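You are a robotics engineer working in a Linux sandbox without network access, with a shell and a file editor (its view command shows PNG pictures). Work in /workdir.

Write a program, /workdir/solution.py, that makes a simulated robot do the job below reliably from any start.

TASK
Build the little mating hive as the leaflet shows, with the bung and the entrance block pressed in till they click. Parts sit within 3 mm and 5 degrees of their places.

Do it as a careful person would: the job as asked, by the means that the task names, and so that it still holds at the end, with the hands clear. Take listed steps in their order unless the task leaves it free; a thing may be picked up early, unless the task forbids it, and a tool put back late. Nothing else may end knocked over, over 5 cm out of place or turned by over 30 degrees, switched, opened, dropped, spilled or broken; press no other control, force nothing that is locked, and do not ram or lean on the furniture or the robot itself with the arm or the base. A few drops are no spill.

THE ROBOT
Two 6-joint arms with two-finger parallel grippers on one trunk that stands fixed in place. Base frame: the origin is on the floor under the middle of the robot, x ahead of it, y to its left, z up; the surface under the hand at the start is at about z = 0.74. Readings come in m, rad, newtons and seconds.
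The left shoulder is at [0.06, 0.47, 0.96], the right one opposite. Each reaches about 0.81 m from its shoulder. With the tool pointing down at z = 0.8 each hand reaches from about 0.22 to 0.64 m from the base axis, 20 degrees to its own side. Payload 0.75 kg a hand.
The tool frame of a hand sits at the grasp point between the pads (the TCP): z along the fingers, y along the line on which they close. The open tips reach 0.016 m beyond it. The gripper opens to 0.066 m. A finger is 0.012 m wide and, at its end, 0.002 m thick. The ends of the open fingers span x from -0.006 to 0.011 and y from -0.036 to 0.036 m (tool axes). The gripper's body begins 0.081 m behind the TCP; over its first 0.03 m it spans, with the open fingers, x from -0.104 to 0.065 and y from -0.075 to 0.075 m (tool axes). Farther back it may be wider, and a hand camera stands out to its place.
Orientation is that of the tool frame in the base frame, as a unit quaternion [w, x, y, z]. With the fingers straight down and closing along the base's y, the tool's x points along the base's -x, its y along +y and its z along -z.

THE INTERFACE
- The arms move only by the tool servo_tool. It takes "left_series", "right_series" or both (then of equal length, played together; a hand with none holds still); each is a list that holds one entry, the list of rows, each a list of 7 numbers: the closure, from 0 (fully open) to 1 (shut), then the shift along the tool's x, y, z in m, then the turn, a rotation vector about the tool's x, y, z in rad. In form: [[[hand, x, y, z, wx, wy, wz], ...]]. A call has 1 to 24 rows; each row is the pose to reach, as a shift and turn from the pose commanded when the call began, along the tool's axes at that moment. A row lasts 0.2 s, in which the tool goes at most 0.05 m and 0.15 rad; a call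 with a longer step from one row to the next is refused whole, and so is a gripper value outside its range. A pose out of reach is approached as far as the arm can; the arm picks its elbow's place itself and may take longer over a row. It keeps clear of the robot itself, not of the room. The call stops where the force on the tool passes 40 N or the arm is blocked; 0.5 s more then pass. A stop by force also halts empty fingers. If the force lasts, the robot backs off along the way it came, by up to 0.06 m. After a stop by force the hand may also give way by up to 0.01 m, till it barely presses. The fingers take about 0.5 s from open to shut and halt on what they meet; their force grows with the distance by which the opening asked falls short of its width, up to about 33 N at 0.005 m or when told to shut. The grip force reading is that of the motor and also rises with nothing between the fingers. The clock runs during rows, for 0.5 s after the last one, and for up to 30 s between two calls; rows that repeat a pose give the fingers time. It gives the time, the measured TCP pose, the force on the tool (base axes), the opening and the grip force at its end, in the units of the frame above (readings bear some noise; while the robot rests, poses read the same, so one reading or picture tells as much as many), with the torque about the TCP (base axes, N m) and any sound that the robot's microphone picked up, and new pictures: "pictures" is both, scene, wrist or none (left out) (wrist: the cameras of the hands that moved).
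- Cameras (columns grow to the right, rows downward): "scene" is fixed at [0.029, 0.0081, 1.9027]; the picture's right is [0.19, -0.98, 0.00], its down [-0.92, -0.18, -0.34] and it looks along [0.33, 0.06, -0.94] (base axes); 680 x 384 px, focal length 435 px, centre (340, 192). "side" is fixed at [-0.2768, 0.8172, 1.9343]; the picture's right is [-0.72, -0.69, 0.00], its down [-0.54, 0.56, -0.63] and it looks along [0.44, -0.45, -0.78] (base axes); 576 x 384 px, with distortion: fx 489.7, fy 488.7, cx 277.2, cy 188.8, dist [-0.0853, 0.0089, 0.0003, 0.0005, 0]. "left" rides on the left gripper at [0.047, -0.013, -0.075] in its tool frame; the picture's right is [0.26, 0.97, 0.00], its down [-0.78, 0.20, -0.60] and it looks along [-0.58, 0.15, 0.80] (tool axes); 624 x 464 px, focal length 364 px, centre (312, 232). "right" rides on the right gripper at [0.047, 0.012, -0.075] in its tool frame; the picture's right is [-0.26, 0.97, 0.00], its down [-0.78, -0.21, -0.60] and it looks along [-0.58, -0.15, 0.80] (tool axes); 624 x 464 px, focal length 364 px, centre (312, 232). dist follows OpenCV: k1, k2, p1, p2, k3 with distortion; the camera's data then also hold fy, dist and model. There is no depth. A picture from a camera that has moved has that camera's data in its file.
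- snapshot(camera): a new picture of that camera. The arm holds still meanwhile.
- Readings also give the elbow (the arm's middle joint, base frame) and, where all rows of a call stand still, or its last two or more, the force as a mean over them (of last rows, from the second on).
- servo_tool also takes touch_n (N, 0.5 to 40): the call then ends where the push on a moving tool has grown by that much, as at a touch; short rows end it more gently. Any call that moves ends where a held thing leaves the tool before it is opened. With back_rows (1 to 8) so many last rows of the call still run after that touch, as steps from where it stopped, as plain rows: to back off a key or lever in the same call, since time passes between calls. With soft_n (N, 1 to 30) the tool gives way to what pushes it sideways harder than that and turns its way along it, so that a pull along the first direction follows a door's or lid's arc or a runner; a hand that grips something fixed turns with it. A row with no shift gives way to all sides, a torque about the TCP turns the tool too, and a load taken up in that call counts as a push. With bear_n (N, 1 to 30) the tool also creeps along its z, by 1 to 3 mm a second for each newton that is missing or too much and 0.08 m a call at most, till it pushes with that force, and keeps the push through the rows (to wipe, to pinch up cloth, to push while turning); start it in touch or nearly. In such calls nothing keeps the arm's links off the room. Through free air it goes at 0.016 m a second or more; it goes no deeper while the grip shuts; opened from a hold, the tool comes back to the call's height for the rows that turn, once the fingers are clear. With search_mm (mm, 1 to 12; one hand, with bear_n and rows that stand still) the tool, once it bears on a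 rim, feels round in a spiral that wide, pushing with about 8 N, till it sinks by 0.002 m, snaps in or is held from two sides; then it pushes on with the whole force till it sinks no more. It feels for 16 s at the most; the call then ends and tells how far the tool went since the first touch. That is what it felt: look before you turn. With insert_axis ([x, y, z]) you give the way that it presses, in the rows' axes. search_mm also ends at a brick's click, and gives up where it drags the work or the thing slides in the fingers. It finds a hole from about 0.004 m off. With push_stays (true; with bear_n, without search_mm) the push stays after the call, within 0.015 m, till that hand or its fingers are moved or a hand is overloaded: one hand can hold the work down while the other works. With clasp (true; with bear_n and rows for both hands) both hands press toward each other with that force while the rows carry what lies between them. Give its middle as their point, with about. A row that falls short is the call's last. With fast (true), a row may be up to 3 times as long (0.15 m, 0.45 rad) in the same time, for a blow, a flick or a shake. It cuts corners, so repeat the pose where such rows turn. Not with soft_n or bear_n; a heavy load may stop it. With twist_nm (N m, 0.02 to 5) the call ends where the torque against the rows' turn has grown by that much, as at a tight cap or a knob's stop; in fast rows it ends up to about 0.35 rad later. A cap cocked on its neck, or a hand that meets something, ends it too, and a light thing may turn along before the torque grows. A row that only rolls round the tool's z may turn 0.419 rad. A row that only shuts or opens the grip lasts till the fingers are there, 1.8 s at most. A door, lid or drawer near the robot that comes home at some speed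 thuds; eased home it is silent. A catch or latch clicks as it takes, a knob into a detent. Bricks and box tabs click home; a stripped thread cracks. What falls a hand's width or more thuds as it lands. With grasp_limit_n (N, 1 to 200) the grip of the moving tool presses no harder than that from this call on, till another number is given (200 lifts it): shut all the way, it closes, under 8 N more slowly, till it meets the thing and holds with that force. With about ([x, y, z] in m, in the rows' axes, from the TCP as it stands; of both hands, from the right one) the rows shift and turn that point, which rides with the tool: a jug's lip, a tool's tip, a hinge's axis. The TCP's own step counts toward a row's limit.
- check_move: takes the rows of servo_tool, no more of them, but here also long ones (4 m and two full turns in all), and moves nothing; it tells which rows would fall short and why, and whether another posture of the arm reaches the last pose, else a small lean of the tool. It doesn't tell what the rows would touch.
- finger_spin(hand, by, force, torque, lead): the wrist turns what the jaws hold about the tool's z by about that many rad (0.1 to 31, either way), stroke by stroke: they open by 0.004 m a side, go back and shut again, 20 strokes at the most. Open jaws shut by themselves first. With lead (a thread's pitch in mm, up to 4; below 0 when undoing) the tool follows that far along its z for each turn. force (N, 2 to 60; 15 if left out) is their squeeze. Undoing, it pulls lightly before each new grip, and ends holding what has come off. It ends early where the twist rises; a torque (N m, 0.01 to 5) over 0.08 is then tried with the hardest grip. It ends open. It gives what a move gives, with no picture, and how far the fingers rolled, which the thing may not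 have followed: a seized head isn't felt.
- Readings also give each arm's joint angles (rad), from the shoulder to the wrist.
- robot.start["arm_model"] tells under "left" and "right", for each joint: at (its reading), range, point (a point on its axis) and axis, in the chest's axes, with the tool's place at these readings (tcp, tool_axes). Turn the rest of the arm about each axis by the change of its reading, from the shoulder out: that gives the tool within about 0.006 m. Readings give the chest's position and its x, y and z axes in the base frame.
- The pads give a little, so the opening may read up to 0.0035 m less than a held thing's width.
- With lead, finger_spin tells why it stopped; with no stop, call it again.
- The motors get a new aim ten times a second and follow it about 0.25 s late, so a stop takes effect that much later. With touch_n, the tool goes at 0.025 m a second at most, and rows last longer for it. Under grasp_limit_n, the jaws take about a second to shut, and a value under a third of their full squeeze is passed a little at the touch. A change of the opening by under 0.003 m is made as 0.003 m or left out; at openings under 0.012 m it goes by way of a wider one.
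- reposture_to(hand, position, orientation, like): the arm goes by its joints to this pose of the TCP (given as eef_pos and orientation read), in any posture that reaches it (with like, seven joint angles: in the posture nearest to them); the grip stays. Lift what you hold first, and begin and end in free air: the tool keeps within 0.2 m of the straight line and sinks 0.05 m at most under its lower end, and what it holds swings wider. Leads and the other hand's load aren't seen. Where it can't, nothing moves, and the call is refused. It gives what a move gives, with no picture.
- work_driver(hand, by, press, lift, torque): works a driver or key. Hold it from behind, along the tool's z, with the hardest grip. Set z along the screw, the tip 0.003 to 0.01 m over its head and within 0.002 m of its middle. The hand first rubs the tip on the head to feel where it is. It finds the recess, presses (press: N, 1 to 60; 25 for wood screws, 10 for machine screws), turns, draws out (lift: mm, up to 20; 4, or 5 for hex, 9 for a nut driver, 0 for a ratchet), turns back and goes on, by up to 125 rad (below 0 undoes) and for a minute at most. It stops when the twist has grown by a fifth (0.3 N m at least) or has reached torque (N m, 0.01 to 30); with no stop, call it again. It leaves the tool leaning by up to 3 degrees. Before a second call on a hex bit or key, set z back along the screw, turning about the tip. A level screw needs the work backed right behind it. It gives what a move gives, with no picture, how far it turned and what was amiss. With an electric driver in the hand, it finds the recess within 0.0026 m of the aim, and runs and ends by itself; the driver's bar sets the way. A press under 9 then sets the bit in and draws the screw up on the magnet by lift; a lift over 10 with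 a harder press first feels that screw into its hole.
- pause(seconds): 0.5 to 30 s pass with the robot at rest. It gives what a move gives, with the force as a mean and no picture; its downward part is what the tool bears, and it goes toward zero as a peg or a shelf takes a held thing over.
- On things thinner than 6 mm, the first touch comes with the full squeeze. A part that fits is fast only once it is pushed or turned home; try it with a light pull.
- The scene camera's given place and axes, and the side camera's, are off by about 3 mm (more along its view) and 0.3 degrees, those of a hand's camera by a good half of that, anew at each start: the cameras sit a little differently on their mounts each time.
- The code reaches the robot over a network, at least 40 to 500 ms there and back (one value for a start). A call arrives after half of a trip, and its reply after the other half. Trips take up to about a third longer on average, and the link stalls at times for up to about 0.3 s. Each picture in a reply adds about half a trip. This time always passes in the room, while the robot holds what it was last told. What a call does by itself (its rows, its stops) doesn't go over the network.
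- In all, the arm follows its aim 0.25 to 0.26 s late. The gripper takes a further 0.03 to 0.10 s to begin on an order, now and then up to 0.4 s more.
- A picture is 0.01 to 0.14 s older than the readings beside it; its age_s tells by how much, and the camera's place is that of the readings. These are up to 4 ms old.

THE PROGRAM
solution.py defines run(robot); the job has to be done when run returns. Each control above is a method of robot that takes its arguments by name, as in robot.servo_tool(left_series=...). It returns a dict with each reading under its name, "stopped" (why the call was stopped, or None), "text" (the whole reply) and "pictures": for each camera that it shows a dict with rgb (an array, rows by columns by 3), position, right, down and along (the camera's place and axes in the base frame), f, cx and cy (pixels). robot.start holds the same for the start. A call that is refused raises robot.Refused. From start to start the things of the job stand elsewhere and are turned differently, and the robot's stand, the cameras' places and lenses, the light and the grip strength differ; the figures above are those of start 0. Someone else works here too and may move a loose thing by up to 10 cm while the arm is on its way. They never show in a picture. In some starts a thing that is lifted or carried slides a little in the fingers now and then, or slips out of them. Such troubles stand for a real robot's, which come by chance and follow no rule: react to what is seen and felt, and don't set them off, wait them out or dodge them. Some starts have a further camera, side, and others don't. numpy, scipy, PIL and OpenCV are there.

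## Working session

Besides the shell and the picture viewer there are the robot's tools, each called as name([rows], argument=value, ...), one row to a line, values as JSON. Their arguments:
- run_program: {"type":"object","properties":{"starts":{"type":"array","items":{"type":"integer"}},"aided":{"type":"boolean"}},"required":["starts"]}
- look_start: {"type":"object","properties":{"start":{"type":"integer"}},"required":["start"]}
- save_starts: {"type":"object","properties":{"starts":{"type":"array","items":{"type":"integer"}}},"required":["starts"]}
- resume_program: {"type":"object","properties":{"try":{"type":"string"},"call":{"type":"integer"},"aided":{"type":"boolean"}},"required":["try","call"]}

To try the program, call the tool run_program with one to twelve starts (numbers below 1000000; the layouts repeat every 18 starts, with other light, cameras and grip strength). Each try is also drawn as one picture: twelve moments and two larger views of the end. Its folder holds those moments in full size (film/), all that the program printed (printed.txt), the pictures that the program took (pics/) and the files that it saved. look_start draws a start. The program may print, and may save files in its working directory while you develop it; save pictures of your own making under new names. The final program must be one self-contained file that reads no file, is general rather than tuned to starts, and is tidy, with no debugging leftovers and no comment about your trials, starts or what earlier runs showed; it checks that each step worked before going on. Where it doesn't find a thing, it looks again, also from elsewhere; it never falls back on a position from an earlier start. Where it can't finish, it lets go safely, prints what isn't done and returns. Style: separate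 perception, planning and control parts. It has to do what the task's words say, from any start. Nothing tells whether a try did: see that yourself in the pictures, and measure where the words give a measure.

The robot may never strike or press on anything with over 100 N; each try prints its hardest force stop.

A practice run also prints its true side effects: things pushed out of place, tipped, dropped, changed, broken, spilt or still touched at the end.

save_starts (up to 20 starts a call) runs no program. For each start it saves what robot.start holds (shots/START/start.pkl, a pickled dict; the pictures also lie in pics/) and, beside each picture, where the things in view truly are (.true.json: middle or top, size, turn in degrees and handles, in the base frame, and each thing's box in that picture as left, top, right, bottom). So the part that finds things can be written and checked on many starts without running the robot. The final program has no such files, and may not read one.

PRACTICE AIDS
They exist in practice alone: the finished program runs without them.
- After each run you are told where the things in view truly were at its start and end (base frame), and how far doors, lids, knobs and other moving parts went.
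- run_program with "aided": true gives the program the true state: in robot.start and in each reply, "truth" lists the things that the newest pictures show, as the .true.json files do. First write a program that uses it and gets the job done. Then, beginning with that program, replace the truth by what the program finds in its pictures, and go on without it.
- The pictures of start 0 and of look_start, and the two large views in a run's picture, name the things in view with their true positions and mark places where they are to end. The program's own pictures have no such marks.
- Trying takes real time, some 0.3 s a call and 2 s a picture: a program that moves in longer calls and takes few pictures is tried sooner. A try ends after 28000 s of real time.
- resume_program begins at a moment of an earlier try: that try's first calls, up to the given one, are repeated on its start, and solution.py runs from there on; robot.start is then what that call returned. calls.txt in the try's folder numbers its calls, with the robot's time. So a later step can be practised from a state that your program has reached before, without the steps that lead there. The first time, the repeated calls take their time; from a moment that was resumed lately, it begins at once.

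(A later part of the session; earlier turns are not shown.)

```bash
cd /workdir; cat dev/src/50_control.py dev/src/60_lookout.py
```

```text
# ============================================================ control

class Stopped(Trouble):
    """The robot ended a move early."""


class Arm:
    """Drives one arm along joint paths and makes up for the play in its joints.

    A joint comes to rest short of its aim by `bias + play * direction`; both
    are learnt from the readings after each free move.
    """

    PLAY = np.array([0.002, 0.02, 0.009, 0.004, 0.004, 0.004])
    STIFFNESS = np.array([155, 260, 230, 80, 80, 20])

    def __init__(self, rig, hand):
        self.rig, self.world, self.hand, self.kin = rig, rig.world, hand, hand.kin
        self.closure = 0.0
        self.aim = self.kin.inverse(pose(DOWN[:3, :3], self.kin.forward(hand.q)[:3, 3]))
        if not np.abs(self.aim - hand.q).max() < 0.1:
            self.aim = hand.q.copy()
        self.side = np.zeros(6)
        self.lag = np.c_[np.zeros(6), self.PLAY]
        self.lag_doubt = np.array([np.diag([0.008, 0.25 * play]) ** 2 for play in self.PLAY])

    @property
    def q(self):
        return self.world.joints(self.hand)

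    @property
    def pose(self):
        return self.world.pose(self.hand)

    def solve(self, poses):
        q = self.kin.inverse(poses)
        if np.isnan(q).any():
            raise Trouble(f'out of the {self.hand.name} arm\'s reach')
        return q

    def aims(self, postures, step):
        """The joint aims, one for each row, that take the arm through true postures."""
        corners = np.vstack([self.q, postures])
        tools = self.kin.forward(corners)
        moves = [difference(b, a) for a, b in zip(tools[:-1], tools[1:])]
        rows = np.maximum([max(np.linalg.norm(m[:3]) / step, np.linalg.norm(m[3:]) / 0.12) for m in moves],
                          np.abs(np.diff(corners, axis=0) * [0.5, 0.5, 0.4, 0.4, 0.25, 0.2]).max(1) / step)
        marks = np.r_[0, np.cumsum(rows)]
        times = np.linspace(0, marks[-1], int(marks[-1]) + 2)
        path = np.stack([np.interp(times, marks, joint) for joint in corners.T], 1)
        aims, turned = [], path[0]
        for q in path[1:]:
            moving = np.abs(q - turned) > 0.0006
            self.side = np.where(moving, np.sign(q - turned), self.side)
            turned = np.where(moving, q, turned)
            aims.append(q - self.world.correction(self.hand) + self.lag[:, 0] + self.lag[:, 1] * self.side)
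        return aims

    def learn(self, before):
        """Updates bias and play from where the joints have come to rest."""
        moved = self.hand.q - before
        for j, (lag, doubt) in enumerate(zip(self.lag, self.lag_doubt)):
            doubt[0, 0] += 0.0008 ** 2 + 0.006 ** 2 * min(np.abs(moved).max(), 1)
            sense = np.array([1, self.side[j]])
            gain = doubt @ sense / (sense @ doubt @ sense + 0.0015 ** 2)
            lag += gain * (self.aim[j] - self.hand.q[j] - sense @ lag)
            doubt -= np.outer(gain, sense @ doubt)
            lag[1] = np.clip(lag[1], 0.3 * self.PLAY[j], 1.8 * self.PLAY[j])

    def follow(self, postures, step=0.03, free=True, rest=0):
        before = self.hand.q
        aims = self.aims(postures, step)
        self.rig.play({self: aims + aims[-1:] * rest})
        if free:
            self.learn(before)

    def straight(self, goal, step=0.015, free=True):
        self.follow(self.solve(line(self.pose, goal)), step, free)

    def travel(self, goal):
        """Goes to a posture by a clear way."""
        self.follow(Room(self.world, self.hand).route(self.q, goal, self.world.random), rest=2)

    def error(self, goal, point=np.eye(4)):
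        """How far a frame that rides with the tool is from where the tool's goal puts it."""
        return difference(goal @ point, self.pose @ point)

    def settle(self, goal, within=0.001, point=np.eye(4), tries=5):
        """Corrects the pose till the readings agree with the goal."""
        for _ in range(tries):
            error = self.error(goal, point)
            if max(np.linalg.norm(error * [1, 1, 0.5, 0, 0, 0]), 0.08 * np.linalg.norm(error[3:])) < within:
                return
            self.follow(self.solve(goal[None]), 0.01)

    def lift(self, way, least=0.0, step=0.015):
        """Moves straight by a vector, or as far along it as the arm goes with ease."""
        q = self.kin.inverse(line(self.pose, shift(*way) @ self.pose, 0.005))
        count = np.argmin(np.r_[strain(q) < max(strain(self.q), 1) + 1.5, False])
        if count < len(q) * least / np.linalg.norm(way):
            raise Trouble(f'the {self.hand.name} hand cannot draw back')
        if count:
            self.follow(q[:count], step)

    def pushing(self, goal, force, point):
        """The aim that has a point on the tool push with a force while the tool is held at its goal."""
        q = self.solve(goal)
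        give = force @ self.kin.jacobian(q, (goal @ point)[:3, 3])[:3] / self.STIFFNESS
        bias, play = self.lag.T
        return q - self.world.correction(self.hand) + bias + give + 0.5 * np.clip(give, -play, play)

    def prepare(self, opening):
        """Sets the fingers' opening for the next move."""
        self.closure = float(np.clip(1 - opening / FULL_OPENING, 0, 1))

    def grip(self, opening, **options):
        self.prepare(opening)
        self.rig.play({self: [self.aim] * 2}, **options)


class Rig:
    """The robot: sends rows, keeps the world's readings up to date, takes pictures."""

    def __init__(self, robot, world):
        self.robot, self.world, self.heard = robot, world, ''
        self.read(robot.start)
        self.arms = {name: Arm(self, hand) for name, hand in world.hands.items()}
        for name in HANDS:
            self.picture(name, robot.start['pictures'].get(name))

    def read(self, reply):
        """Joint angles are read coarsely, so the finer reading of the TCP refines them."""
        weights = np.repeat([1 / 0.0001, 1 / 0.0006], 3)
        for name, hand in self.world.hands.items():
            q = np.delete(reply[name + '_joint angles'], 2)
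            axes = Rotation.from_quat(np.roll(reply[name + '_orientation'], -1)).as_matrix()
            gap = difference(pose(axes, reply[name + '_eef_pos']), hand.kin.forward(q))
            system = np.r_[hand.kin.jacobian(q) * weights[:, None], np.eye(6) / 0.0005]
            hand.q = q + np.linalg.lstsq(system, np.r_[gap * weights, np.zeros(6)], rcond=None)[0]
            hand.opening = reply[name + '_width']
        self.heard += str(reply.get('heard', ''))

    def play(self, aims, **options):
        """Sends joint aims for one or both arms as rows of tool poses."""
        length = max(map(len, aims.values()))
        joints = np.stack([[arm.aim] + rows + rows[-1:] * (length - len(rows)) for arm, rows in aims.items()], 1)
        path = []
        for a, b in zip(joints[:-1], joints[1:]):
            moves = np.array([difference(arm.kin.forward(v), arm.kin.forward(u)) for arm, u, v in zip(aims, a, b)])
            parts = (np.linalg.norm(moves.reshape(-1, 2, 3), axis=2) / [0.045, 0.13]).max()
            path += list(np.linspace(a, b, int(parts) + 2)[1:])
        for rows in np.array_split(path, len(path) // 23 + 1):
            series = {}
            for k, arm in enumerate(aims):
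                steps = inverse(arm.kin.forward(arm.aim)) @ arm.kin.forward(rows[:, k])
                series[arm.hand.name + '_series'] = [[[arm.closure] + to_vector(s).tolist() for s in steps]]
            try:
                reply = self.robot.servo_tool(**series, **options)
            except self.robot.Refused as refusal:
                raise Trouble(f'the robot has refused a move: {refusal}') from refusal
            self.read(reply)
            for k, arm in enumerate(aims):
                arm.aim = arm.hand.q.copy() if reply['stopped'] else rows[-1, k]
                arm.lag_doubt[:, 0, 0] += 0.01 ** 2 * bool(reply['stopped'])
            if reply['stopped']:
                raise Stopped(reply['stopped'])

    def relax(self, arms):
        """Takes the push off some arms: aims them at where they are."""
        for arm in arms:
            arm.side = np.zeros(6)
        self.play({arm: [arm.hand.q + arm.lag[:, 0]] for arm in arms})

    def picture(self, camera, data=None):
        if data is None:
            data = self.robot.snapshot(camera=camera)['pictures'][camera]
        hand = self.world.hands.get(camera)
        picture = Picture(data, hand)
        if hand:
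            if hand.camera is None:
                hand.camera, hand.lens = inverse(hand.kin.forward(hand.q)) @ picture.given, Lens(data)
            self.world.age(hand)
        return picture


# ============================================================ the job

# How far a pose may be off: along x, y, z in metres and about them in radians.
LYING = np.array([0.005, 0.005, 0.0002, 0.001, 0.001, 0.04])
NUDGED = np.array([0.0006, 0.0006, 0, 0, 0, 0.004])
SLOTTED = np.array([0.001, 0.001, 0.0002, 0.008, 0.008, 0.005])
GRIPPED = np.array([0.0012, 0.0004, 0.0015, 0.015, 0.025, 0.015])
SEATED = np.array([0.0007, 0.0007, 0.0004, 0.006, 0.006, 0.008])
ASKEW = np.array([0.003, 0.003, 0.003, 0.05, 0.05, 0.04])


class Lookout:
    """Finds things: over the whole table with the scene camera, and closely with the hands' cameras."""

    ORDER = ('roof', 'rack', 'holder', 'floor', 'crown', 'feeder', 'block', 'bung')
    LIKELY, SURE = 0.3, 0.47

    def __init__(self, rig):
        self.rig, self.world = rig, rig.world

    def park(self):
        for arm in self.rig.arms.values():
            if np.abs(arm.q - PARKED).max() > 0.2:
                arm.travel(PARKED)

    def survey(self, camera='scene'):
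        picture = self.rig.picture(camera)
        return Survey(picture, self.world.camera(picture))

    def detect(self, survey, thing, around=None, within=0.14):
        """Searches a picture for a thing that stands on the table, clear of the others."""
        others = GapMap([(self.world.pose(other), other.shape.bounds[None])
                         for other in self.world.lying() if other is not thing])

        def allowed(points):
            near = around is None or np.linalg.norm(points[..., :2] - around[:2, 3], axis=-1) < within
            free = others.gap(np.eye(4), points[..., None, :]) > 0.008
            return near & free & (points[..., 1] < self.world.left_edge)

        return survey.find(Template(self.world, thing), allowed)

    def first_survey(self):
        world, unsure = self.world, []
        world.keep_out = [np.array([(0.2, 1), (-1, 1), (0, 0.9)])]
        self.park()
        survey = self.survey()
        for thing in world.known():
            world.forget(thing)
        for name in self.ORDER:
            thing = world[name]
            for part, (stand, slot) in SLOTS.items():
                if stand == name:
                    world.put(world[part], thing, slot, SLOTTED)
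            world.put(thing, None, np.eye(4), LYING)
            score, thing.local = self.detect(survey, thing)
            unsure += [thing] * bool(score < self.SURE)
        points = np.concatenate([apply(world.pose(thing), thing.shape.skin) for thing in world.lying()])
        world.front_edge, world.left_edge = survey.table_edges(points[:, 0].min(), points[:, 1].max())
        x, y = world.pose(world['floor'])[:2, 3]
        world.keep_out = [np.array([(x + 0.175, 1.2), (y - 0.22, y + 0.22), (0, 1.1)])]
        self.calibrate(0)
        for thing in unsure:
            if not self.sight(thing):
                self.hunt(thing)

    def calibrate(self, share):
        """Has each hand look at the floor from two places, to learn how far its arm is out of true."""
        floor = self.world['floor']
        for arm in reversed(self.rig.arms.values()):
            self.world.mistrust(arm.hand, share)
            self.clear_for(arm)
            tried = []
            if not all(self.sight(floor, arm, tried) for _ in range(2)):
                self.world.mistrust(arm.hand, 0.7)
                self.hunt(floor)
                raise Trouble(f'the {arm.hand.name} camera does not find the floor where it should be')

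    def in_sight(self, thing, eye):
        """Whether the arms leave most of a thing open to view."""
        points = apply(self.world.pose(thing), thing.shape.skin)
        hidden = np.zeros(len(points), bool)
        for hand in self.world.hands.values():
            room = arm_boxes(hand, self.world.joints(hand), hand.opening)
            room += [(inverse(self.world.pose(held)), held.shape.bulk) for held in self.world.riders(hand)]
            for back, boxes in room:
                start = apply(back, [eye])[0]
                hidden |= crosses_boxes(start, apply(back, points) - start, boxes + [-0.01, 0.01])
        return hidden.mean() < 0.15

    def glance(self):
        """Follows up the things that the scene camera shows to have been moved."""
        world, survey = self.world, self.survey()
        for thing in world.lying():
            if self.in_sight(thing, survey.camera[:3, 3]):
                here = world.pose(thing)
                score, at = self.detect(survey, thing, here)
                swing = abs(np.sin(yaw_of(at) - yaw_of(here))) * thing.shape.bounds[0, 1] * (thing.kind != 'bung')
                away = np.linalg.norm((at - here)[:2, 3])
                if score > self.SURE and away + swing > 0.025:
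                    if away < 0.025 or score > self.detect(survey, thing, here, 0.02)[0] + 0.12:
                        world.put(thing, None, at, LYING)

    def group(self, thing):
        """A thing first, then all that stands together with it."""
        base = self.world.base(thing)
        return [thing] + [other for other in [base] + self.world.riders(base) if other is not thing]

    def confirm(self, thing, pictures):
        """Whether the pictures show a thing that stands about where it is thought to."""
        world, group, base = self.world, self.group(thing), self.world.base(thing)
        if world.fit(group, pictures):
            return True
        if base is not thing:
            return self.confirm(base, pictures) and bool(
                world.fit(group, pictures)
                or world.search(group, pictures, base, [world.relative(thing, base)], ASKEW))
        if world.search(group, pictures, None, self.either_way(thing, world.pose(thing)), 1.5 * LYING):
            return True
        score, at = self.detect(Survey(pictures[0], world.camera(pictures[0])), thing, world.pose(thing))
        return score > self.LIKELY and bool(world.search(group, pictures, None, self.either_way(thing, at), LYING))

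    @staticmethod
    def either_way(thing, at):
        """A pose, and the same turned round if the thing then looks much the same from afar."""
        middle = shift(*thing.shape.bounds.mean(1))
        turns = [0, np.pi] if thing.kind in ('block', 'crown') else [0]
        return at @ middle @ turn(2, np.array(turns)) @ inverse(middle)

    def view(self, arm, points, distance, height=1.0, room=None, avoid=()):
        """Takes a hand to where its camera sees some points."""
        opening = arm.hand.opening
        if not self.world.riders(arm.hand):
            arm.prepare(opening := FULL_OPENING)
        room = room or Room(self.world, arm.hand, opening=opening)
        arm.travel(plan_view(arm.hand, room, points, distance, height, arm.q, avoid, opening))

    def view_thing(self, arm, thing, avoid=()):
        points = apply(self.world.pose(thing), thing.shape.corners)
        points = points.mean(0) + 0.7 * (points - points.mean(0))
        self.view(arm, points, 0.2 + 0.3 * np.ptp(thing.shape.bounds[0]), avoid=avoid)

    def clear_for(self, arm):
        """Gets the other arm out of the way of one that is to work on the table."""
        other = self.rig.arms[self.world.other(arm.hand).name]
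        if other.pose[1, 3] * other.kin.sign > -0.2:
            other.travel(READY)

    def sight(self, thing, arm=None, tried=None):
        """Looks at a thing with a hand's camera, from several places if need be. Tells whether it is there."""
        world, tried = self.world, [] if tried is None else tried
        if arm is None:
            free = [arm for arm in self.rig.arms.values() if not world.riders(arm.hand)]
            arm = min(free, key=lambda arm: np.linalg.norm(arm.kin.shoulder - world.pose(thing)[:3, 3]))
            self.clear_for(arm)
        for _ in range(3):
            self.view_thing(arm, thing, tried)
            tried.append(arm.q)
            pictures = [self.rig.picture(arm.hand.name)]
            if self.confirm(thing, pictures):
                guesses = self.either_way(thing, world.pose(thing))
                if thing.parent is None and len(guesses) > 1:
                    world.search([thing], pictures, None, guesses, 0.3 * LYING)
                return True
        return False

    def locate(self, thing, arm=None):
        """Makes sure of a thing's place; if it has gone from there, searches for it."""
        if not self.sight(thing, arm):
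            base = self.world.base(thing)
            if base is thing or not self.sight(base, arm):
                self.hunt(base)
            else:
                self.world.forget(thing)
            raise Trouble(f'the {thing.name} was not where it had been')

    def hunt(self, thing):
        """Searches the whole table for a thing: with the scene camera, then with the hands' cameras."""
        world, last = self.world, self.world.pose(thing)
        self.park()
        spots = sorted(([0.42, y, TABLE] for y in (-0.3, -0.05, 0.2, 0.48)), key=lambda p: abs(p[1] - last[1, 3]))
        for spot in [None] + spots:
            camera = 'scene'
            if spot:
                camera = 'left' if spot[1] > 0 else 'right'
                self.clear_for(self.rig.arms[camera])
                self.view(self.rig.arms[camera], np.array([spot]), 0.36, 1.3)
            survey = self.survey(camera)
            for around in (last, None):
                score, at = self.detect(survey, thing, around)
                if score > self.LIKELY:
                    world.put(thing, None, at, LYING)
                    if self.sight(thing):
                        return
        world.put(thing, None, last, LYING)
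        raise Trouble(f'the {thing.name} cannot be found')

    def find_fallen(self, thing):
        """Looks for a part that has got away: in the stand or hive that it was over, then on the table."""
        world, last = self.world, thing.last_seen
        seats = [('floor', PLACES[thing.name])] + [SLOTS[name] for name in SLOTS if name == thing.name]
        for name, seat in seats:
            over = inverse(world.pose(world[name])) @ last
            if np.linalg.norm((over - seat)[:2, 3]) < 0.04:
                world.put(thing, world[name], shift(*over[:2, 3], seat[2, 3]) @ turn(2, yaw_of(over)), ASKEW)
                if self.sight(thing):
                    return
        world.put(thing, None, on_table(*last[:2, 3], yaw_of(last)) @ shift(z=-thing.shape.bounds[2, 0]), LYING)
        try:
            self.hunt(thing)
        except Trouble:
            world.forget(thing)
            thing.last_seen = last
            raise
```

```bash
cd /workdir; cat dev/src/62_handling.py dev/src/64_fitting.py
```

```text
class Handling:
    """Takes parts up, passes them on and sets them down."""

    def __init__(self, rig, lookout):
        self.rig, self.world, self.lookout = rig, rig.world, lookout

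    def reach(self, arm, thing, tool, opening, look):
        """Brings the open fingers round a thing, checking on it from just above."""
        back = shift(z=-0.045)
        arm.prepare(opening)
        arm.travel(arm.solve(self.world.pose(thing) @ tool @ back))
        for _ in range(3):
            look()
            off = np.linalg.norm(arm.error(self.world.pose(thing) @ tool @ back)[:3])
            if off > 0.03:
                raise Trouble(f'the {thing.name} has moved')
            if off < 0.005:
                break
            arm.straight(self.world.pose(thing) @ tool @ back)
        goal = self.world.pose(thing) @ tool
        arm.straight(goal @ shift(z=-0.03), 0.01)
        arm.settle(goal @ shift(z=-0.03), 0.0015, tries=2)
        arm.straight(goal, 0.01)
        arm.settle(goal, 0.0015, tries=2)

    def reach_down(self, arm, thing, tool):
        """Reaches for a thing that stands on the table or on another."""
        def look():
            if not self.lookout.confirm(thing, [self.rig.picture(arm.hand.name)]):
                raise Trouble(f'the {thing.name} is not under the hand')

        self.reach(arm, thing, tool, GRIPS[thing.kind].opening, look)

    @staticmethod
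    def shut_on(arm, thing, limit=200):
        width = GRIPS[thing.kind].width
        arm.grip(0, grasp_limit_n=limit)
        if not width - 0.0045 < arm.hand.opening < width + (0.003 if limit == 200 else 0.012):
            raise Trouble(f'the fingers have missed the {thing.name}')

    def take_hold(self, arm, thing, grip, limit=200):
        """Shuts the fingers and takes the thing to be held in the given grip."""
        self.shut_on(arm, thing, limit)
        off = to_vector(inverse(grip @ PAD) @ self.world.relative(arm.hand, thing) @ PAD) * [1, 0, 1, 0, 1, 0]
        pad = grip @ PAD @ from_vector(off)
        self.world.put(thing, arm.hand, PAD @ inverse(pad), GRIPPED * (1 if limit == 200 else 2), pad)

    def loosen(self, thing, share):
        """Allows for a held part having moved in the fingers."""
        self.world.doubt(thing, GRIPPED * share, self.world.relative(thing.parent, thing) @ PAD)

    @staticmethod
    def has_slipped(thing):
        return thing.parent.opening < GRIPS[thing.kind].width - 0.0045

    def check_held(self, thing, pictures):
        """Finds how a part sits in the fingers now."""
        world, hand = self.world, thing.parent
        if self.has_slipped(thing):
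            raise Trouble(f'the {thing.name} has slipped from the fingers')
        if world.fit([thing], pictures):
            return
        held = world.relative(thing, hand)
        guesses = [PAD @ turn(1, swing) @ inverse(PAD) @ held for swing in (0, -0.15, 0.15, -0.35, 0.35)]
        if not (world.search([thing], pictures, hand, guesses, GRIPPED * [3, 1, 3, 1.5, 3, 1.5], inverse(held) @ PAD)
                or world.fit([thing], pictures, 0.6)):
            raise Trouble(f'the {thing.name} is not seen in the fingers')

    def pick(self, arm, thing, number, tool):
        """Lifts a part clear of its support, in the grip of this number."""
        world, grip = self.world, GRIPS[thing.kind].tools[number]
        self.reach_down(arm, thing, tool)
        rise = 0.03 if thing.parent is None else 0.14 if thing.parent.kind == 'floor' else 0.11
        tipped = not np.allclose(tool, grip)
        self.take_hold(arm, thing, grip, 4 if tipped else 200)
        clear = arm.pose[2, 3] + 0.026
        arm.lift([0, 0, 0.028], 0.015, 0.008)
        if tipped:
            for _ in range(2):
                if arm.pose[2, 3] < clear - 0.002:
                    arm.lift([0, 0, clear + 0.002 - arm.pose[2, 3]], step=0.008)
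            arm.grip(0, grasp_limit_n=200)
        arm.lift(world.pose(thing)[:3, 2] * (rise - 0.028))
        self.check_held(thing, [self.rig.picture(arm.hand.name)])

    def let_go(self, arm, thing, support, at, spread, gap=0.012):
        """Opens the fingers, leaves the thing on its support, and draws back."""
        self.rig.relax([arm])
        arm.grip(GRIPS[thing.kind].width + gap)
        self.world.put(thing, support, at, spread)
        arm.lift(-0.05 * arm.pose[:3, 2], 0.03)

    def set_down(self, arm, thing, at):
        def tool(rise):
            return shift(z=rise) @ at @ self.world.relative(arm.hand, thing)

        arm.travel(arm.solve(tool(0.035)))
        self.check_held(thing, [self.rig.picture(arm.hand.name)])
        arm.straight(tool(0.008), 0.01)
        arm.straight(tool(-0.003), 0.005, free=False)
        now = self.world.pose(thing)
        self.let_go(arm, thing, None, shift(*now[:2, 3], at[2, 3]) @ turn(2, yaw_of(now)), 0.5 * LYING)

    def pass_on(self, thing):
        """The right hand gives the part that it holds to the left."""
        world, grips = self.world, GRIPS[thing.kind]
        left, right = self.rig.arms.values()
        held = world.relative(right.hand, thing)
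        costs, poses = meeting_costs(world, thing, [grips.nearest(held)])
        room = Room(world, right.hand, other_arm=False)
        for _, k, i in cheapest(costs):
            if room.tool_clearance(poses[i] @ held) > 0.025:
                break
        else:
            raise Trouble(f'no place to pass the {thing.name} on')
        self.make_way(left, right, right.solve(poses[i] @ held))
        right.travel(right.solve(poses[i] @ held))
        self.loosen(thing, 0.5)
        self.reach(left, thing, grips.tools[k], grips.opening,
                   lambda: self.check_held(thing, [self.rig.picture(name) for name in HANDS]))
        self.take_hold(left, thing, grips.tools[k])
        self.loosen(thing, 1)
        right.grip(grips.opening + 0.01)
        right.lift(-0.06 * right.pose[:3, 2], 0.03)

    def make_way(self, arm, mover, posture):
        """Draws an arm back if the other one needs its place."""
        room = Room(self.world, arm.hand)
        room.add_arm(mover.hand, posture, mover.hand.opening)
        for thing in self.world.riders(mover.hand):
            room.add(thing, mover.kin.forward(posture) @ self.world.relative(thing, mover.hand))
        if room.clearance(arm.q)[0] < 0.04:
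            arm.travel(READY)

    def get_clear(self, arm):
        """Takes a hand away from whatever it was at, and notes if it has lost its part."""
        world = self.world
        for thing in world.riders(arm.hand):
            arm.grip(0, grasp_limit_n=200)
            if self.has_slipped(thing):
                world.forget(thing)
            else:
                self.loosen(thing, 1)
                foot = apply(world.pose(thing), thing.shape.skin)[:, 2].min()
                return arm.lift([0, 0, max(TABLE + 0.155 - foot, 0.01)], step=0.01)
        arm.grip(arm.hand.opening + 0.01)
        if Room(world, arm.hand).clearance(arm.q)[0] < 0.02:
            arm.lift(-0.05 * arm.pose[:3, 2])


class Fitting:
    """Lowers the part that the left hand holds into its place, while the right hand's camera watches."""

    def __init__(self, job, thing):
        self.world, self.rig, self.lookout, self.handling = job.world, job.rig, job.lookout, job.handling
        self.arm, self.helper, self.floor = job.left, job.right, job.floor
        self.thing, self.gates = thing, GATES[thing.kind]
        places = places_of(thing)
        tools = self.world.pose(self.floor) @ places @ self.world.relative(self.arm.hand, thing)
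        self.place = places[effort(self.arm.kin, tools, self.gates[0] + 0.02).argmin()]
        self.foot = shift(z=thing.shape.bounds[2, 0])

    def tool(self, rise=0.0, out=0.0):
        """The tool's pose that has the part this far above its place, and in front of it."""
        return (self.world.pose(self.floor) @ shift(0, -out, rise) @ self.place
                @ self.world.relative(self.arm.hand, self.thing))

    def offset(self):
        """The part's foot against its place: shifts and turns in the part's axes."""
        return to_vector(inverse(self.place @ self.foot) @ self.world.relative(self.thing, self.floor) @ self.foot)

    def height(self):
        """How far the highest corner of the part's foot is above its place."""
        off = self.offset()
        return off[2] + np.abs(off[4:2:-1]) @ self.thing.shape.bounds[:2, 1]

    def post_watch(self):
        floor, room = self.world.pose(self.floor), Room(self.world, self.helper.hand)
        for rise in (0, self.gates[0] + 0.03):
            room.add_arm(self.arm.hand, self.arm.solve(self.tool(rise)), FULL_OPENING)
            room.add(self.thing, floor @ shift(z=rise) @ self.place)
        outline = self.thing.shape.corners * [1.15, 1.15, 0] + np.tile([[0, 0, -0.02], [0, 0, 0.025]], (4, 1))
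        points = apply(floor @ shift(z=self.gates[0]) @ self.place @ self.foot, outline)
        self.lookout.view(self.helper, points, 0.24, 0.7, room, self.thing.watched_from)
        self.thing.watched_from.append(self.helper.q)

    def look(self, cameras=HANDS):
        pictures = [self.rig.picture(name) for name in cameras]
        before = self.world.pose(self.floor)
        if not self.lookout.confirm(self.floor, pictures):
            raise Trouble('the hive is not seen')
        if np.linalg.norm((self.world.pose(self.floor) - before)[:3, 3]) > 0.03:
            raise Trouble('the hive has moved')
        self.handling.check_held(self.thing, pictures)

    def touched(self):
        """Allows for what a touch may have done to the part in the fingers and to the hive."""
        self.handling.loosen(self.thing, 0.7)
        self.world.doubt(self.floor, NUDGED)

    def bring_over(self):
        self.post_watch()
        self.arm.travel(self.arm.solve(self.tool(self.gates[0] + 0.03)))
        self.handling.loosen(self.thing, 0.5)
        self.look()

    def offer(self, gate, depth):
        """Lines the part up over a rim and lowers it gently."""
        arm = self.arm
        arm.straight(self.tool(gate + 0.008), 0.008)
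        self.look()
        point = self.world.relative(self.thing, arm.hand) @ self.foot
        for rise in (0.006, 0.0045, 0.003):
            arm.settle(self.tool(gate + rise), 0.0004, point, 2)
        arm.straight(self.tool(gate - depth), 0.003, free=False)
        self.touched()
        self.look()

    def pass_gate(self, gate):
        """Offers the part to a rim till the cameras see that it is past, or home if the rim is a low one."""
        for accepted in np.linspace(0.45 if self.thing.kind == 'feeder' else 0.8, 0.85, 6):
            if gate > 0.03:
                self.offer(gate, 0.008)
                if self.height() < gate - 0.002:
                    return
            else:
                self.offer(gate, gate + 0.003)
                at = self.world.relative(self.thing, self.floor)
                if self.height() < 0.003 and misfit(self.thing, at) < accepted:
                    return
        raise Trouble(f'the {self.thing.name} does not go in')

    def insert(self):
        for gate in self.gates:
            self.pass_gate(gate)
        if self.gates[-1] > 0.03:
            self.arm.straight(self.tool(-0.004), 0.008, free=False)
            if self.offset()[2] > 0.004:
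                raise Trouble(f'the {self.thing.name} sticks on its way down')

    def release(self):
        """Lets go, and sees where the part and its loose neighbours have come to rest."""
        world, loose = self.world, self.world['feeder']
        self.handling.let_go(self.arm, self.thing, self.floor, self.place, SEATED, 0.007)
        world.doubt(self.floor, 3 * NUDGED)
        if loose.parent is self.floor and self.thing.kind in ('feeder', 'excluder'):
            world.doubt(loose, 3 * NUDGED)
        if not self.lookout.confirm(self.thing, [self.rig.picture(name) for name in HANDS]):
            self.lookout.locate(self.thing, self.arm)

    def fit(self):
        self.bring_over()
        self.insert()
        self.release()


class PressFitting(Fitting):
    """A push fit: the part is started in its hole and then pressed till it clicks."""

    WAY = None

    def clicked(self):
        return 'snap' in self.rig.heard or 'click' in self.rig.heard

    def backing(self, force):
        """The aims of the arms that take up the push."""
        return {}

    def press(self):
        """Pushes the part ever harder, keeping it straight."""
        arm = self.arm
        point = self.world.relative(self.thing, arm.hand) @ shift(*self.thing.shape.bounds.mean(1))
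        axes, goal, trim = self.world.pose(self.floor)[:3, :3], self.tool(), np.zeros(6)
        with contextlib.suppress(Stopped):
            for force in range(3, 34, 3):
                if self.clicked():
                    break
                trimmed = goal @ point @ from_vector(trim) @ inverse(point)
                push = axes @ (force * np.array(self.WAY) - [0, 0, 3])
                self.rig.play({arm: [arm.pushing(trimmed, push, point)] * 3, **self.backing(force)})
                trim[3:] += 0.8 * arm.error(goal)[3:] @ (goal @ point)[:3, :3]
        self.rig.relax([arm, *self.backing(0)])
        self.touched()

    def insert(self):
        self.rig.heard = ''
        for count in range(5):
            if count == 3 or not self.has_entered():
                self.start_in()
            self.press()
            if self.clicked():
                self.thing.clicked = True
                return
            self.look()
        raise Trouble(f'the {self.thing.name} does not click')

    def release(self):
        self.handling.let_go(self.arm, self.thing, self.floor, self.place, SEATED, 0.007)
        self.world.doubt(self.floor, 4 * NUDGED)
        if not self.lookout.confirm(self.floor, [self.rig.picture(name) for name in HANDS]):
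            self.lookout.locate(self.floor, self.arm)


class BungFitting(PressFitting):
    WAY = (0, 0, -1)

    def __init__(self, job, thing):
        super().__init__(job, thing)
        self.in_crown = inverse(PLACES['crown']) @ self.place

    def look(self, cameras=HANDS):
        self.world.doubt(self.world['crown'], 0.5 * NUDGED)
        super().look(cameras)
        self.place = self.world.relative(self.world['crown'], self.floor) @ self.in_crown

    def has_entered(self):
        return self.offset()[2] < self.gates[0] - 0.0005

    def start_in(self):
        if not self.has_entered():
            self.offer(self.gates[0], self.gates[0] + 0.003)


class BlockFitting(PressFitting):
    """Slides the block into the entrance, while the right hand's fingertips back the hive."""

    WAY = (0, 1, -0.1)
    brace = None

    def set_brace(self):
        world, arm = self.world, self.helper
        tools = world.pose(self.floor) @ mm(y=15) @ BRACES
        gaps = Room(world, arm.hand, opening=0, other_arm=False).tool_clearance(tools)
        costs = effort(arm.kin, world.pose(self.floor) @ BRACES) + BRACE_COSTS + tightness(gaps, 0.004, 0.012)
        if not np.isfinite(costs.min()):
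            raise Trouble('the right hand cannot back the hive')

        def brace(out):
            return world.pose(self.floor) @ mm(y=out) @ BRACES[costs.argmin()]

        arm.prepare(0)
        arm.travel(arm.solve(brace(35)))
        if not self.lookout.confirm(self.floor, [self.rig.picture('right')]):
            raise Trouble('the hive is not seen')
        arm.straight(brace(10), 0.01)
        arm.settle(brace(6), 0.001, TIP, 2)
        arm.straight(brace(0), 0.004, free=False)
        self.brace = BRACES[costs.argmin()]

    def backing(self, force):
        floor = self.world.pose(self.floor)
        return {self.helper: [self.helper.pushing(floor @ self.brace, -0.8 * force * floor[:3, 1], TIP)] * 3}

    def look(self, cameras=('left',)):
        super().look(cameras)
        wall = self.world.relative(self.world['front wall'], self.floor)
        self.place = shift(x=wall[0, 3]) @ PLACES['block']

    def bring_over(self):
        self.arm.travel(self.arm.solve(self.tool(0.025, 0.035)))
        self.set_brace()
        self.handling.loosen(self.thing, 0.5)
        self.look()

    def has_entered(self):
        return self.offset()[1] > -0.0055

    def start_in(self):
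        arm = self.arm
        for _ in range(6):
            if self.has_entered():
                arm.straight(self.tool(0, 0.012), 0.004, free=False)
            arm.straight(self.tool(0.005, 0.015), 0.008)
            self.look()
            for rise, out in ((0.003, 0.013), (0.001, 0.012)):
                arm.settle(self.tool(rise, out), 0.0004, self.world.relative(self.thing, arm.hand), 2)
            arm.straight(self.tool(0, 0.001), 0.003, free=False)
            if self.has_entered():
                return
            self.touched()
        raise Trouble('the block does not go in')

    def insert(self):
        try:
            super().insert()
        except Trouble:
            self.arm.straight(self.tool(0.002, 0.025), 0.005, free=False)
            raise
        finally:
            self.helper.lift(self.world.pose(self.floor)[:3, 1] * 0.04, 0.01)
```

```bash
cd /workdir; cat dev/src/66_job.py; cat dev/hooks.py; cat dev/mk.sh dev/build.sh dev/sm.sh
```

```text
class Job:
    """Goes through the leaflet. Each step starts from what is known, so it can be taken up again."""

    PASSED_ON = ('excluder', 'frame', 'roof')
    TRIES = 6

    def __init__(self, robot):
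        self.world = World()
        self.rig = Rig(robot, self.world)
        self.left, self.right = self.rig.arms.values()
        self.lookout = Lookout(self.rig)
        self.handling = Handling(self.rig, self.lookout)
        self.floor = self.world['floor']
        self.plan, self.station_cost = Floorplan(self.world), 0.0

    def is_done(self, thing):
        if thing.kind in ('block', 'bung'):
            return thing.clicked and thing.parent is self.floor
        return thing.parent is self.floor and misfit(thing, self.world.relative(thing, self.floor)) < 1

    def to_do(self):
        return [self.world[name] for name in PLACES if not self.is_done(self.world[name])]

    def park_part(self, thing, way):
        """Sets a part down out of the floor's way, where the left hand can take it as it needs to."""
        arm = self.rig.arms[plan_parking(self.world, thing, way)[0].name]
        self.lookout.clear_for(arm)
        self.lookout.locate(thing, arm)
        hand, number, tool, at = plan_parking(self.world, thing, way)
        if hand is arm.hand:
            self.handling.pick(arm, thing, number, tool)
            self.handling.set_down(arm, thing, at)

    def put_back(self):
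        """Sets down whatever the hands hold."""
        for arm in self.rig.arms.values():
            for thing in self.world.riders(arm.hand):
                self.handling.set_down(arm, thing, plan_setting_down(self.world, thing))

    def drag(self, way):
        """Draws the floor some way over the table, by one of its posts."""
        world, arm, floor = self.world, self.left, self.floor
        self.lookout.clear_for(arm)
        tool, poses = plan_stroke(world, way)
        self.handling.reach_down(arm, floor, tool)
        self.handling.shut_on(arm, floor)
        start, held = world.pose(floor), world.relative(floor, arm.hand)
        corners = np.r_[start[None], poses] @ inverse(held)
        with contextlib.suppress(Stopped):
            arm.follow(arm.solve(np.concatenate([line(a, b) for a, b in zip(corners, corners[1:])])), 0.008, False, 3)
        at = arm.pose @ held
        at = on_table(*at[:2, 3], yaw_of(at))
        self.handling.let_go(arm, floor, None, at, LYING, FULL_OPENING)
        self.lookout.view_thing(arm, floor)
        post = shift(*(tool @ PAD)[:2, 3])
        lag = np.sign(wrap(yaw_of(start) - yaw_of(at))) * np.radians([4, 12, -4, 20, 28, -12])
        guesses = at @ post @ turn(2, lag) @ inverse(post)
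        if not world.search(self.lookout.group(floor), [self.rig.picture('left')], None, guesses, LYING, post):
            self.lookout.locate(floor, arm)

    def bring_floor(self):
        """Clears the way and draws the floor to its station."""
        world = self.world
        self.put_back()
        for name in self.plan.MOVABLE:
            if world[name].local is None:
                self.lookout.find_fallen(world[name])
        for _ in range(16):
            self.lookout.glance()
            way, gain = self.plan.plan()
            arrived = gain < 0.45
            if arrived:
                way = world.pose(self.floor)[None]
            in_way = [thing for thing in self.plan.movable() if is_in_way(world, thing, way, 0 if arrived else 0.014)
                      or not arrived and is_awkward(world, thing, way[-1])]
            if in_way:
                self.park_part(in_way[0], way)
            elif arrived:
                break
            else:
                self.drag(way)
        self.station_cost = self.plan.work_cost(world.pose(self.floor))

    def take(self, thing):
        """Picks a part up: with the left hand if it can take it as its place asks, or else with the right."""
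        world, station = self.world, self.world.pose(self.floor)
        for _ in range(3):
            if thing.parent is None and thing.kind not in self.PASSED_ON and is_awkward(world, thing, station):
                self.park_part(thing, station[None])
        onward = {self.left: fitting_costs(self.left.kin, thing, station)}
        if thing.kind in self.PASSED_ON:
            onward[self.right] = meeting_costs(world, thing, slice(None))[0].min((1, 2)) + 0.3 * GRIPS[thing.kind].costs
        arm = min(onward, key=lambda arm: (picking_costs(world, arm.hand, thing)[0] + onward[arm]).min())
        self.lookout.locate(thing, arm)
        costs, tools = picking_costs(world, arm.hand, thing)
        for number, in cheapest(costs + onward[arm], 1):
            return self.handling.pick(arm, thing, number, tools[number])
        raise Trouble(f'the {thing.name} cannot be reached')

    def build(self, thing):
        """Gets a part from wherever it is into its place."""
        world = self.world
        if thing.local is None:
            self.lookout.find_fallen(thing)
        if self.is_done(thing):
            return
        if not isinstance(thing.parent, Hand):
            self.lookout.glance()
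            is_open = world['crown'].parent is not self.floor
            if is_open and self.plan.work_cost(world.pose(self.floor)) > self.station_cost + 2:
                self.bring_floor()
            self.take(thing)
        if thing.parent is self.right.hand:
            self.handling.pass_on(thing)
        fitting = {'block': BlockFitting, 'bung': BungFitting}.get(thing.kind, Fitting)(self, thing)
        if thing.clicked:
            fitting.release()
        else:
            fitting.fit()
        if not self.is_done(thing):
            raise Trouble(f'the {thing.name} is not in its place')

    def recover(self, thoroughly):
        """Gets the hands clear after trouble and, if asked, looks over the whole table again."""
        for arm in sorted(self.rig.arms.values(), key=lambda arm: len(self.world.riders(arm.hand))):
            if not any(thing.clicked for thing in self.world.riders(arm.hand)):
                with contextlib.suppress(Trouble):
                    self.handling.get_clear(arm)
        if thoroughly and self.floor.local is not None:
            with contextlib.suppress(Trouble):
                self.lookout.park()
                self.lookout.glance()
                self.lookout.calibrate(0.15)

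    def attempt(self, step, *arguments):
        for count in range(self.TRIES):
            try:
                return step(*arguments)
            except Trouble as trouble:
                print(f'{trouble}.')
                self.recover(thoroughly=count % 2 == 1)
        raise Trouble('it has been tried often enough')

    def work(self):
        self.attempt(self.lookout.first_survey)
        self.attempt(self.bring_floor)
        for _ in range(len(LEAFLET) + 3):
            if self.to_do():
                self.attempt(self.build, self.to_do()[0])

    def finish(self):
        """Leaves the hands empty and clear, and tells how the job stands."""
        for step in (self.put_back, self.lookout.park):
            with contextlib.suppress(Trouble):
                step()
        left_over = ', '.join(thing.name for thing in self.to_do())
        print(f'Not done: {left_over}.' if left_over else 'The hive is built.')


def run(robot):
    job = Job(robot)
    try:
        job.work()
    except Trouble as trouble:
        print(f'Stopping: {trouble}.')
    job.finish()
# ---------------------------------------------------------------- dev hooks
import sys, types, pickle, io, base64, traceback, time, zlib
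np.set_printoptions(suppress=True, linewidth=200, precision=1)
_m = types.ModuleType('sol'); sys.modules['sol'] = _m
for _k, _v in list(globals().items()):
    if isinstance(_v, type) and _v.__module__ == World.__module__ and _k != 'World': _v.__module__ = 'sol'; setattr(_m, _k, _v)
World.__module__ = 'sol'; _m.World = World
D = types.SimpleNamespace(n=0, t=0, log=open('log.txt', 'w'), rec=[], job=None, depth=0, report='', quiet=False)
def log(*a): print('%d %.0fs' % (D.n, D.t), ' ' * D.depth, *a, file=D.log, flush=True)
class Spy:
    def __init__(s, robot): s.r = robot; s.start = robot.start; s.Refused = robot.Refused
    def __getattr__(s, name):
        def call(**k):
            D.n += 1
            r = getattr(s.r, name)(**k); D.t = r.get('time', D.t)
            if name != 'snapshot':
                rec = {a: b for a, b in r.items() if a not in ('pictures', 'truth', 'text')}; rec['n'] = D.n; rec['opts'] = {a: b for a, b in k.items() if 'series' not in a}
                rec['moved'] = [h for h in HANDS if h + '_series' in k]; D.rec.append(rec)
                extra = [l for l in r['text'].split('\n') if not l.startswith(('time', 'left_', 'right_', 'chest', 'truth'))]
                extra = [l for l in extra if l.strip() and 'joints allow' not in l]
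                if r['stopped'] or extra: log('!!', extra, *[(h, r[h + '_eef_pos'], r[h + '_ft_force'], r[h + '_width']) for h in rec['moved'] if r['stopped']])
            return r
        return call
_play = Rig.play
def play(s, aims, **o):
    try: _play(s, aims, **o)
    finally:
        for h, a in s.arms.items(): D.rec[-1][h + '_aim'] = a.aim.copy(); D.rec[-1][h + '_q'] = a.hand.q.copy(); D.rec[-1][h + '_side'] = a.side.copy(); D.rec[-1][h + '_lag'] = a.lag.copy()
Rig.play = play
def overlay(w, pic, things):
    im = np.clip(pic.rgb * 1.2, 0, 255).astype('u1'); C = w.camera(pic)
    for t in things:
        m, h, o = w.outline(t, pic, w.x)
        for a, b in zip(pic.project(C, m - h * .6)[0], pic.project(C, m + h * .6)[0]): cv2.line(im, tuple((a * 16).astype(int)), tuple((b * 16).astype(int)), (0, 255, 255), 1, cv2.LINE_AA, 4)
    return im[..., ::-1]
_picture = Rig.picture
def picture(s, camera, data=None):
    p = _picture(s, camera, data); p.n = D.n; return p
Rig.picture = picture
_conv = World._convinces
def conv(w, things, m, needed):
    hits, weight, number, step = m.hits, m.trace.weight, m.trace.number, m.step
    D.report = f'{hits @ weight / weight.sum():.2f} chi {step @ step:.0f}/{len(step)} ' + ' '.join(f'{things[k].name[:2]}{m.share(number == k, 0):.2f}x{(number == k).sum()}' for k in np.unique(number) if (number == k).sum() > 15 or k == 0)
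    if len(m.trace.pictures) > 1: D.report += ' |' + ''.join(f' {m.share(m.trace.shot == k, 0):.2f}x{(m.trace.shot == k).sum()}' for k in range(2))
    return _conv(w, things, m, needed)
World._convinces = conv
_fit = World.fit
def fit(w, things, pictures, *a):
    D.report = 'unseen'; m = _fit(w, things, pictures, *a)
    if D.report == 'told': return m
    log(('s-' if D.quiet else '') + ('fit' if m else 'FAIL'), things[0].name, [p.n for p in pictures], D.report, '=%.0f' % m if D.quiet else '')
    D.report = 'told'
    for p in pictures:
        if not D.quiet and (m or getattr(p, 'drawn', 0) == 0):
            p.drawn = 1; cv2.imwrite('o%04d.jpg' % p.n, overlay(w, p, w.known()), [1, 85])
            if not m and p is pictures[0]: open('w%04d.pkl' % p.n, 'wb').write(dumps(w))
    return m
World.fit = fit
_search = World.search
def search(w, things, pictures, *a, **k):
    D.quiet = True
    try: m = _search(w, things, pictures, *a, **k)
    finally: D.quiet = False
    for p in pictures:
        if m: cv2.imwrite('o%04d.jpg' % p.n, overlay(w, p, w.known()), [1, 85])
    return m
World.search = search
def where(T): return '%.0f %.0f %.0f' % (*T[:2, 3] * 1e3, np.degrees(yaw_of(T))) if T is not None else None
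_detect = Lookout.detect
def detect(s, survey, thing, around=None, *a):
    r = _detect(s, survey, thing, around, *a); d = around is not None and r[1] is not None and np.linalg.norm((r[1] - around)[:2, 3]) * 1e3
    D.dets = getattr(D, 'dets', []) + ['%s %.2f %s' % (thing.name, r[0], '~%.0f/%.0f' % (d, np.degrees(wrap(yaw_of(r[1]) - yaw_of(around)))) if d and d < 15 else '@' + str(where(r[1])))]
    if not getattr(D, 'batch', 0): log('det', *D.dets); D.dets = []
    return r
Lookout.detect = detect
_glance = Lookout.glance
def glance(s):
    D.batch = 1; old = {t: s.world.pose(t) for t in s.world.lying()}
    try: _glance(s)
    finally: D.batch = 0; log('glance', ', '.join(getattr(D, 'dets', []))); D.dets = []
    for t, T in old.items():
        if not np.allclose(T, s.world.pose(t)): log('!! MOVED', t.name, where(T), '->', where(s.world.pose(t)))
Lookout.glance = glance
def traced(cls, *names):
    for name in names:
        def wrap_(f, name=name):
            def g(s, *a, **k):
                log(name, *[getattr(x, 'name', None) or x.hand.name for x in a if isinstance(x, (Thing, Arm))], *[x for x in a if isinstance(x, (str, float))]); D.depth += 1
                try: return f(s, *a, **k)
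                except Trouble as e:
                    if not getattr(e, 'told', 0): e.told = 1; log('TROUBLE in', name, e)
                    raise
                finally: D.depth -= 1
            return g
        setattr(cls, name, wrap_(getattr(cls, name)))
traced(Handling, 'pick', 'set_down', 'pass_on'); traced(Job, 'park_part', 'drag', 'build', 'recover', 'bring_floor'); traced(Lookout, 'sight', 'hunt', 'find_fallen', 'calibrate')
_close = Handling.take_hold
def take_hold(s, arm, thing, grip, *a):
    e = to_vector(inverse(grip @ PAD) @ s.world.relative(arm.hand, thing) @ PAD) * 1e3
    try: _close(s, arm, thing, grip, *a)
    finally: log('close err', e, 'lean %.0f' % np.degrees(np.arccos(-grip[2, 2])), 'pad', (grip @ PAD)[:3, 3] * 1e3, 'q', (arm.q * 100).round().astype(int), 'width %.1f' % (arm.hand.opening * 1e3))
Handling.take_hold = take_hold
_held = Handling.check_held
def check_held(s, thing, pictures):
    a = s.world.relative(thing, thing.parent); _held(s, thing, pictures); b = s.world.relative(thing, thing.parent)
    v = to_vector(inverse(PAD) @ b @ inverse(a) @ PAD) * 1e3
    if max(np.linalg.norm(v[:3]), np.linalg.norm(v[3:]) / 20) > 1: log('held moved', v, 'w %.1f' % (thing.parent.opening * 1e3))
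Handling.check_held = check_held
_look = Fitting.look
def look(s, *a, **k):
    r = _look(s, *a, **k); log('offset', s.offset() * 1e3); return r
Fitting.look = look
class Pk(pickle.Pickler):
    def persistent_id(s, o):
        if isinstance(o, Spy): return 'robot'
        if isinstance(o, Floorplan): return 'plan'
        if isinstance(o, Shape): return next(k for k, v in SHAPES.items() if v is o)
def dumps(o): b = io.BytesIO(); Pk(b).dump(o); return zlib.compress(b.getvalue())
def loads(b, robot=None):
    u = pickle.Unpickler(io.BytesIO(zlib.decompress(b))); u.persistent_load = lambda k: robot if k == 'robot' else None if k == 'plan' else SHAPES[k]; return u.load()
def checkpoint(tag):
    open('ck%04d.pkl' % D.n, 'wb').write(dumps((D.n, D.job, tag))); log('CHECKPOINT', tag)
    pickle.dump(D.rec, open('rec.pkl', 'wb'))
_build = Job.build
def build(s, thing):
    checkpoint(thing.name); _build(s, thing)
    w = s.world; log('DONE', thing.name, to_vector(inverse(PLACES[thing.name]) @ w.relative(thing, s.floor))[:3] * 1e3, 'misfit %.2f' % misfit(thing, w.relative(thing, s.floor)), 'hive', where(w.pose(s.floor)),
        *(['feeder', w.relative(w['feeder'], s.floor)[:3, 3] * 1e3] if thing.name in ('excluder', 'frame 4') else []))
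Job.build = build
_bring = Job.bring_floor
def bring(s): checkpoint('floor'); _bring(s); log('STATION', where(s.world.pose(s.floor)), '%.1f' % s.station_cost)
Job.bring_floor = bring
_recover = Job.recover
def recover(s, thoroughly): checkpoint('recover'); _recover(s, thoroughly)
Job.recover = recover
_press = PressFitting.press
def press(s):
    n = len(D.rec); _press(s); R = s.world.pose(s.floor)[:3, :3]
    log('press', ' | '.join('%s %s%s' % ((np.array(c['left_eef_pos']) - D.rec[n - 1]['left_eef_pos']) @ R @ s.WAY * 1e3 // .1 / 10, np.round([c['left_ft_force'] @ R @ s.WAY, c['right_ft_force'] @ R @ s.WAY]).astype(int), c.get('heard') or '') for c in D.rec[n:]))
PressFitting.press = press
traced(Fitting, 'offer', 'release'); traced(BlockFitting, 'set_brace', 'start_in')
RESUME = None
_run = run
def run(robot):
    spy = Spy(robot)
    try:
        if RESUME:
            D.n, job, tag = loads(base64.b64decode(RESUME), spy); D.job = job; job.rig.read(robot.start); job.plan = Floorplan(job.world)
            for t in job.world.things.values():
                for k, v in vars(Thing(t.name, t.kind, t.states)).items(): vars(t).setdefault(k, v)
            try:
                if tag == 'recover': job.recover(False)
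                if not job.station_cost: job.attempt(job.bring_floor)
                for _ in range(17):
                    if job.to_do() and job.to_do()[0].name != STOP: job.attempt(job.build, job.to_do()[0])
            except Trouble as e: print('Stopping', e)
            job.finish()
        else:
            init = Job.__init__
            def grab(s, r): init(s, r); D.job = s
            Job.__init__ = grab; _run(spy)
    except Exception: log('CRASH', traceback.format_exc()); print(D.n, traceback.format_exc()[-400:])
    log('END cpu %.0f' % time.process_time(), [t.name for t in D.job.to_do()]); checkpoint('end')
STOP = None
#!/bin/bash
# usage: dev/mk.sh [runs/X/ckNNNN.pkl [STOP name]]  -> solution.py with hooks
cd /workdir; dev/build.sh dev/hooks.py
if [ -n "$1" ]; then echo "RESUME = '$(base64 -w0 $1)'" >> solution.py; fi
if [ -n "$2" ]; then echo "STOP = '$2'" >> solution.py; fi
python -m py_compile solution.py
#!/bin/bash
# usage: dev/build.sh [extra dev files...]  -> solution.py ; dev/sol.py is always the bare program
cd /workdir; cat dev/src/*.py > dev/sol.py; cat dev/sol.py "$@" > solution.py
#!/bin/bash
# usage: sm.sh RUN [START] : short summary of logs
for d in /workdir/runs/$(printf %03d $1)_start${2:-*}; do echo "== $(basename $d) offers $(grep -c ' offer ' $d/log.txt) FAILs $(grep -c ' FAIL' $d/log.txt)"; grep -E "TROUBLE|!!|CRASH|END|STATION|Error" $d/log.txt | grep -v "\['heard: snap'\]" | cut -c1-${W:-190} | sed 's/  */ /g' | head -${N:-14}; done
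```

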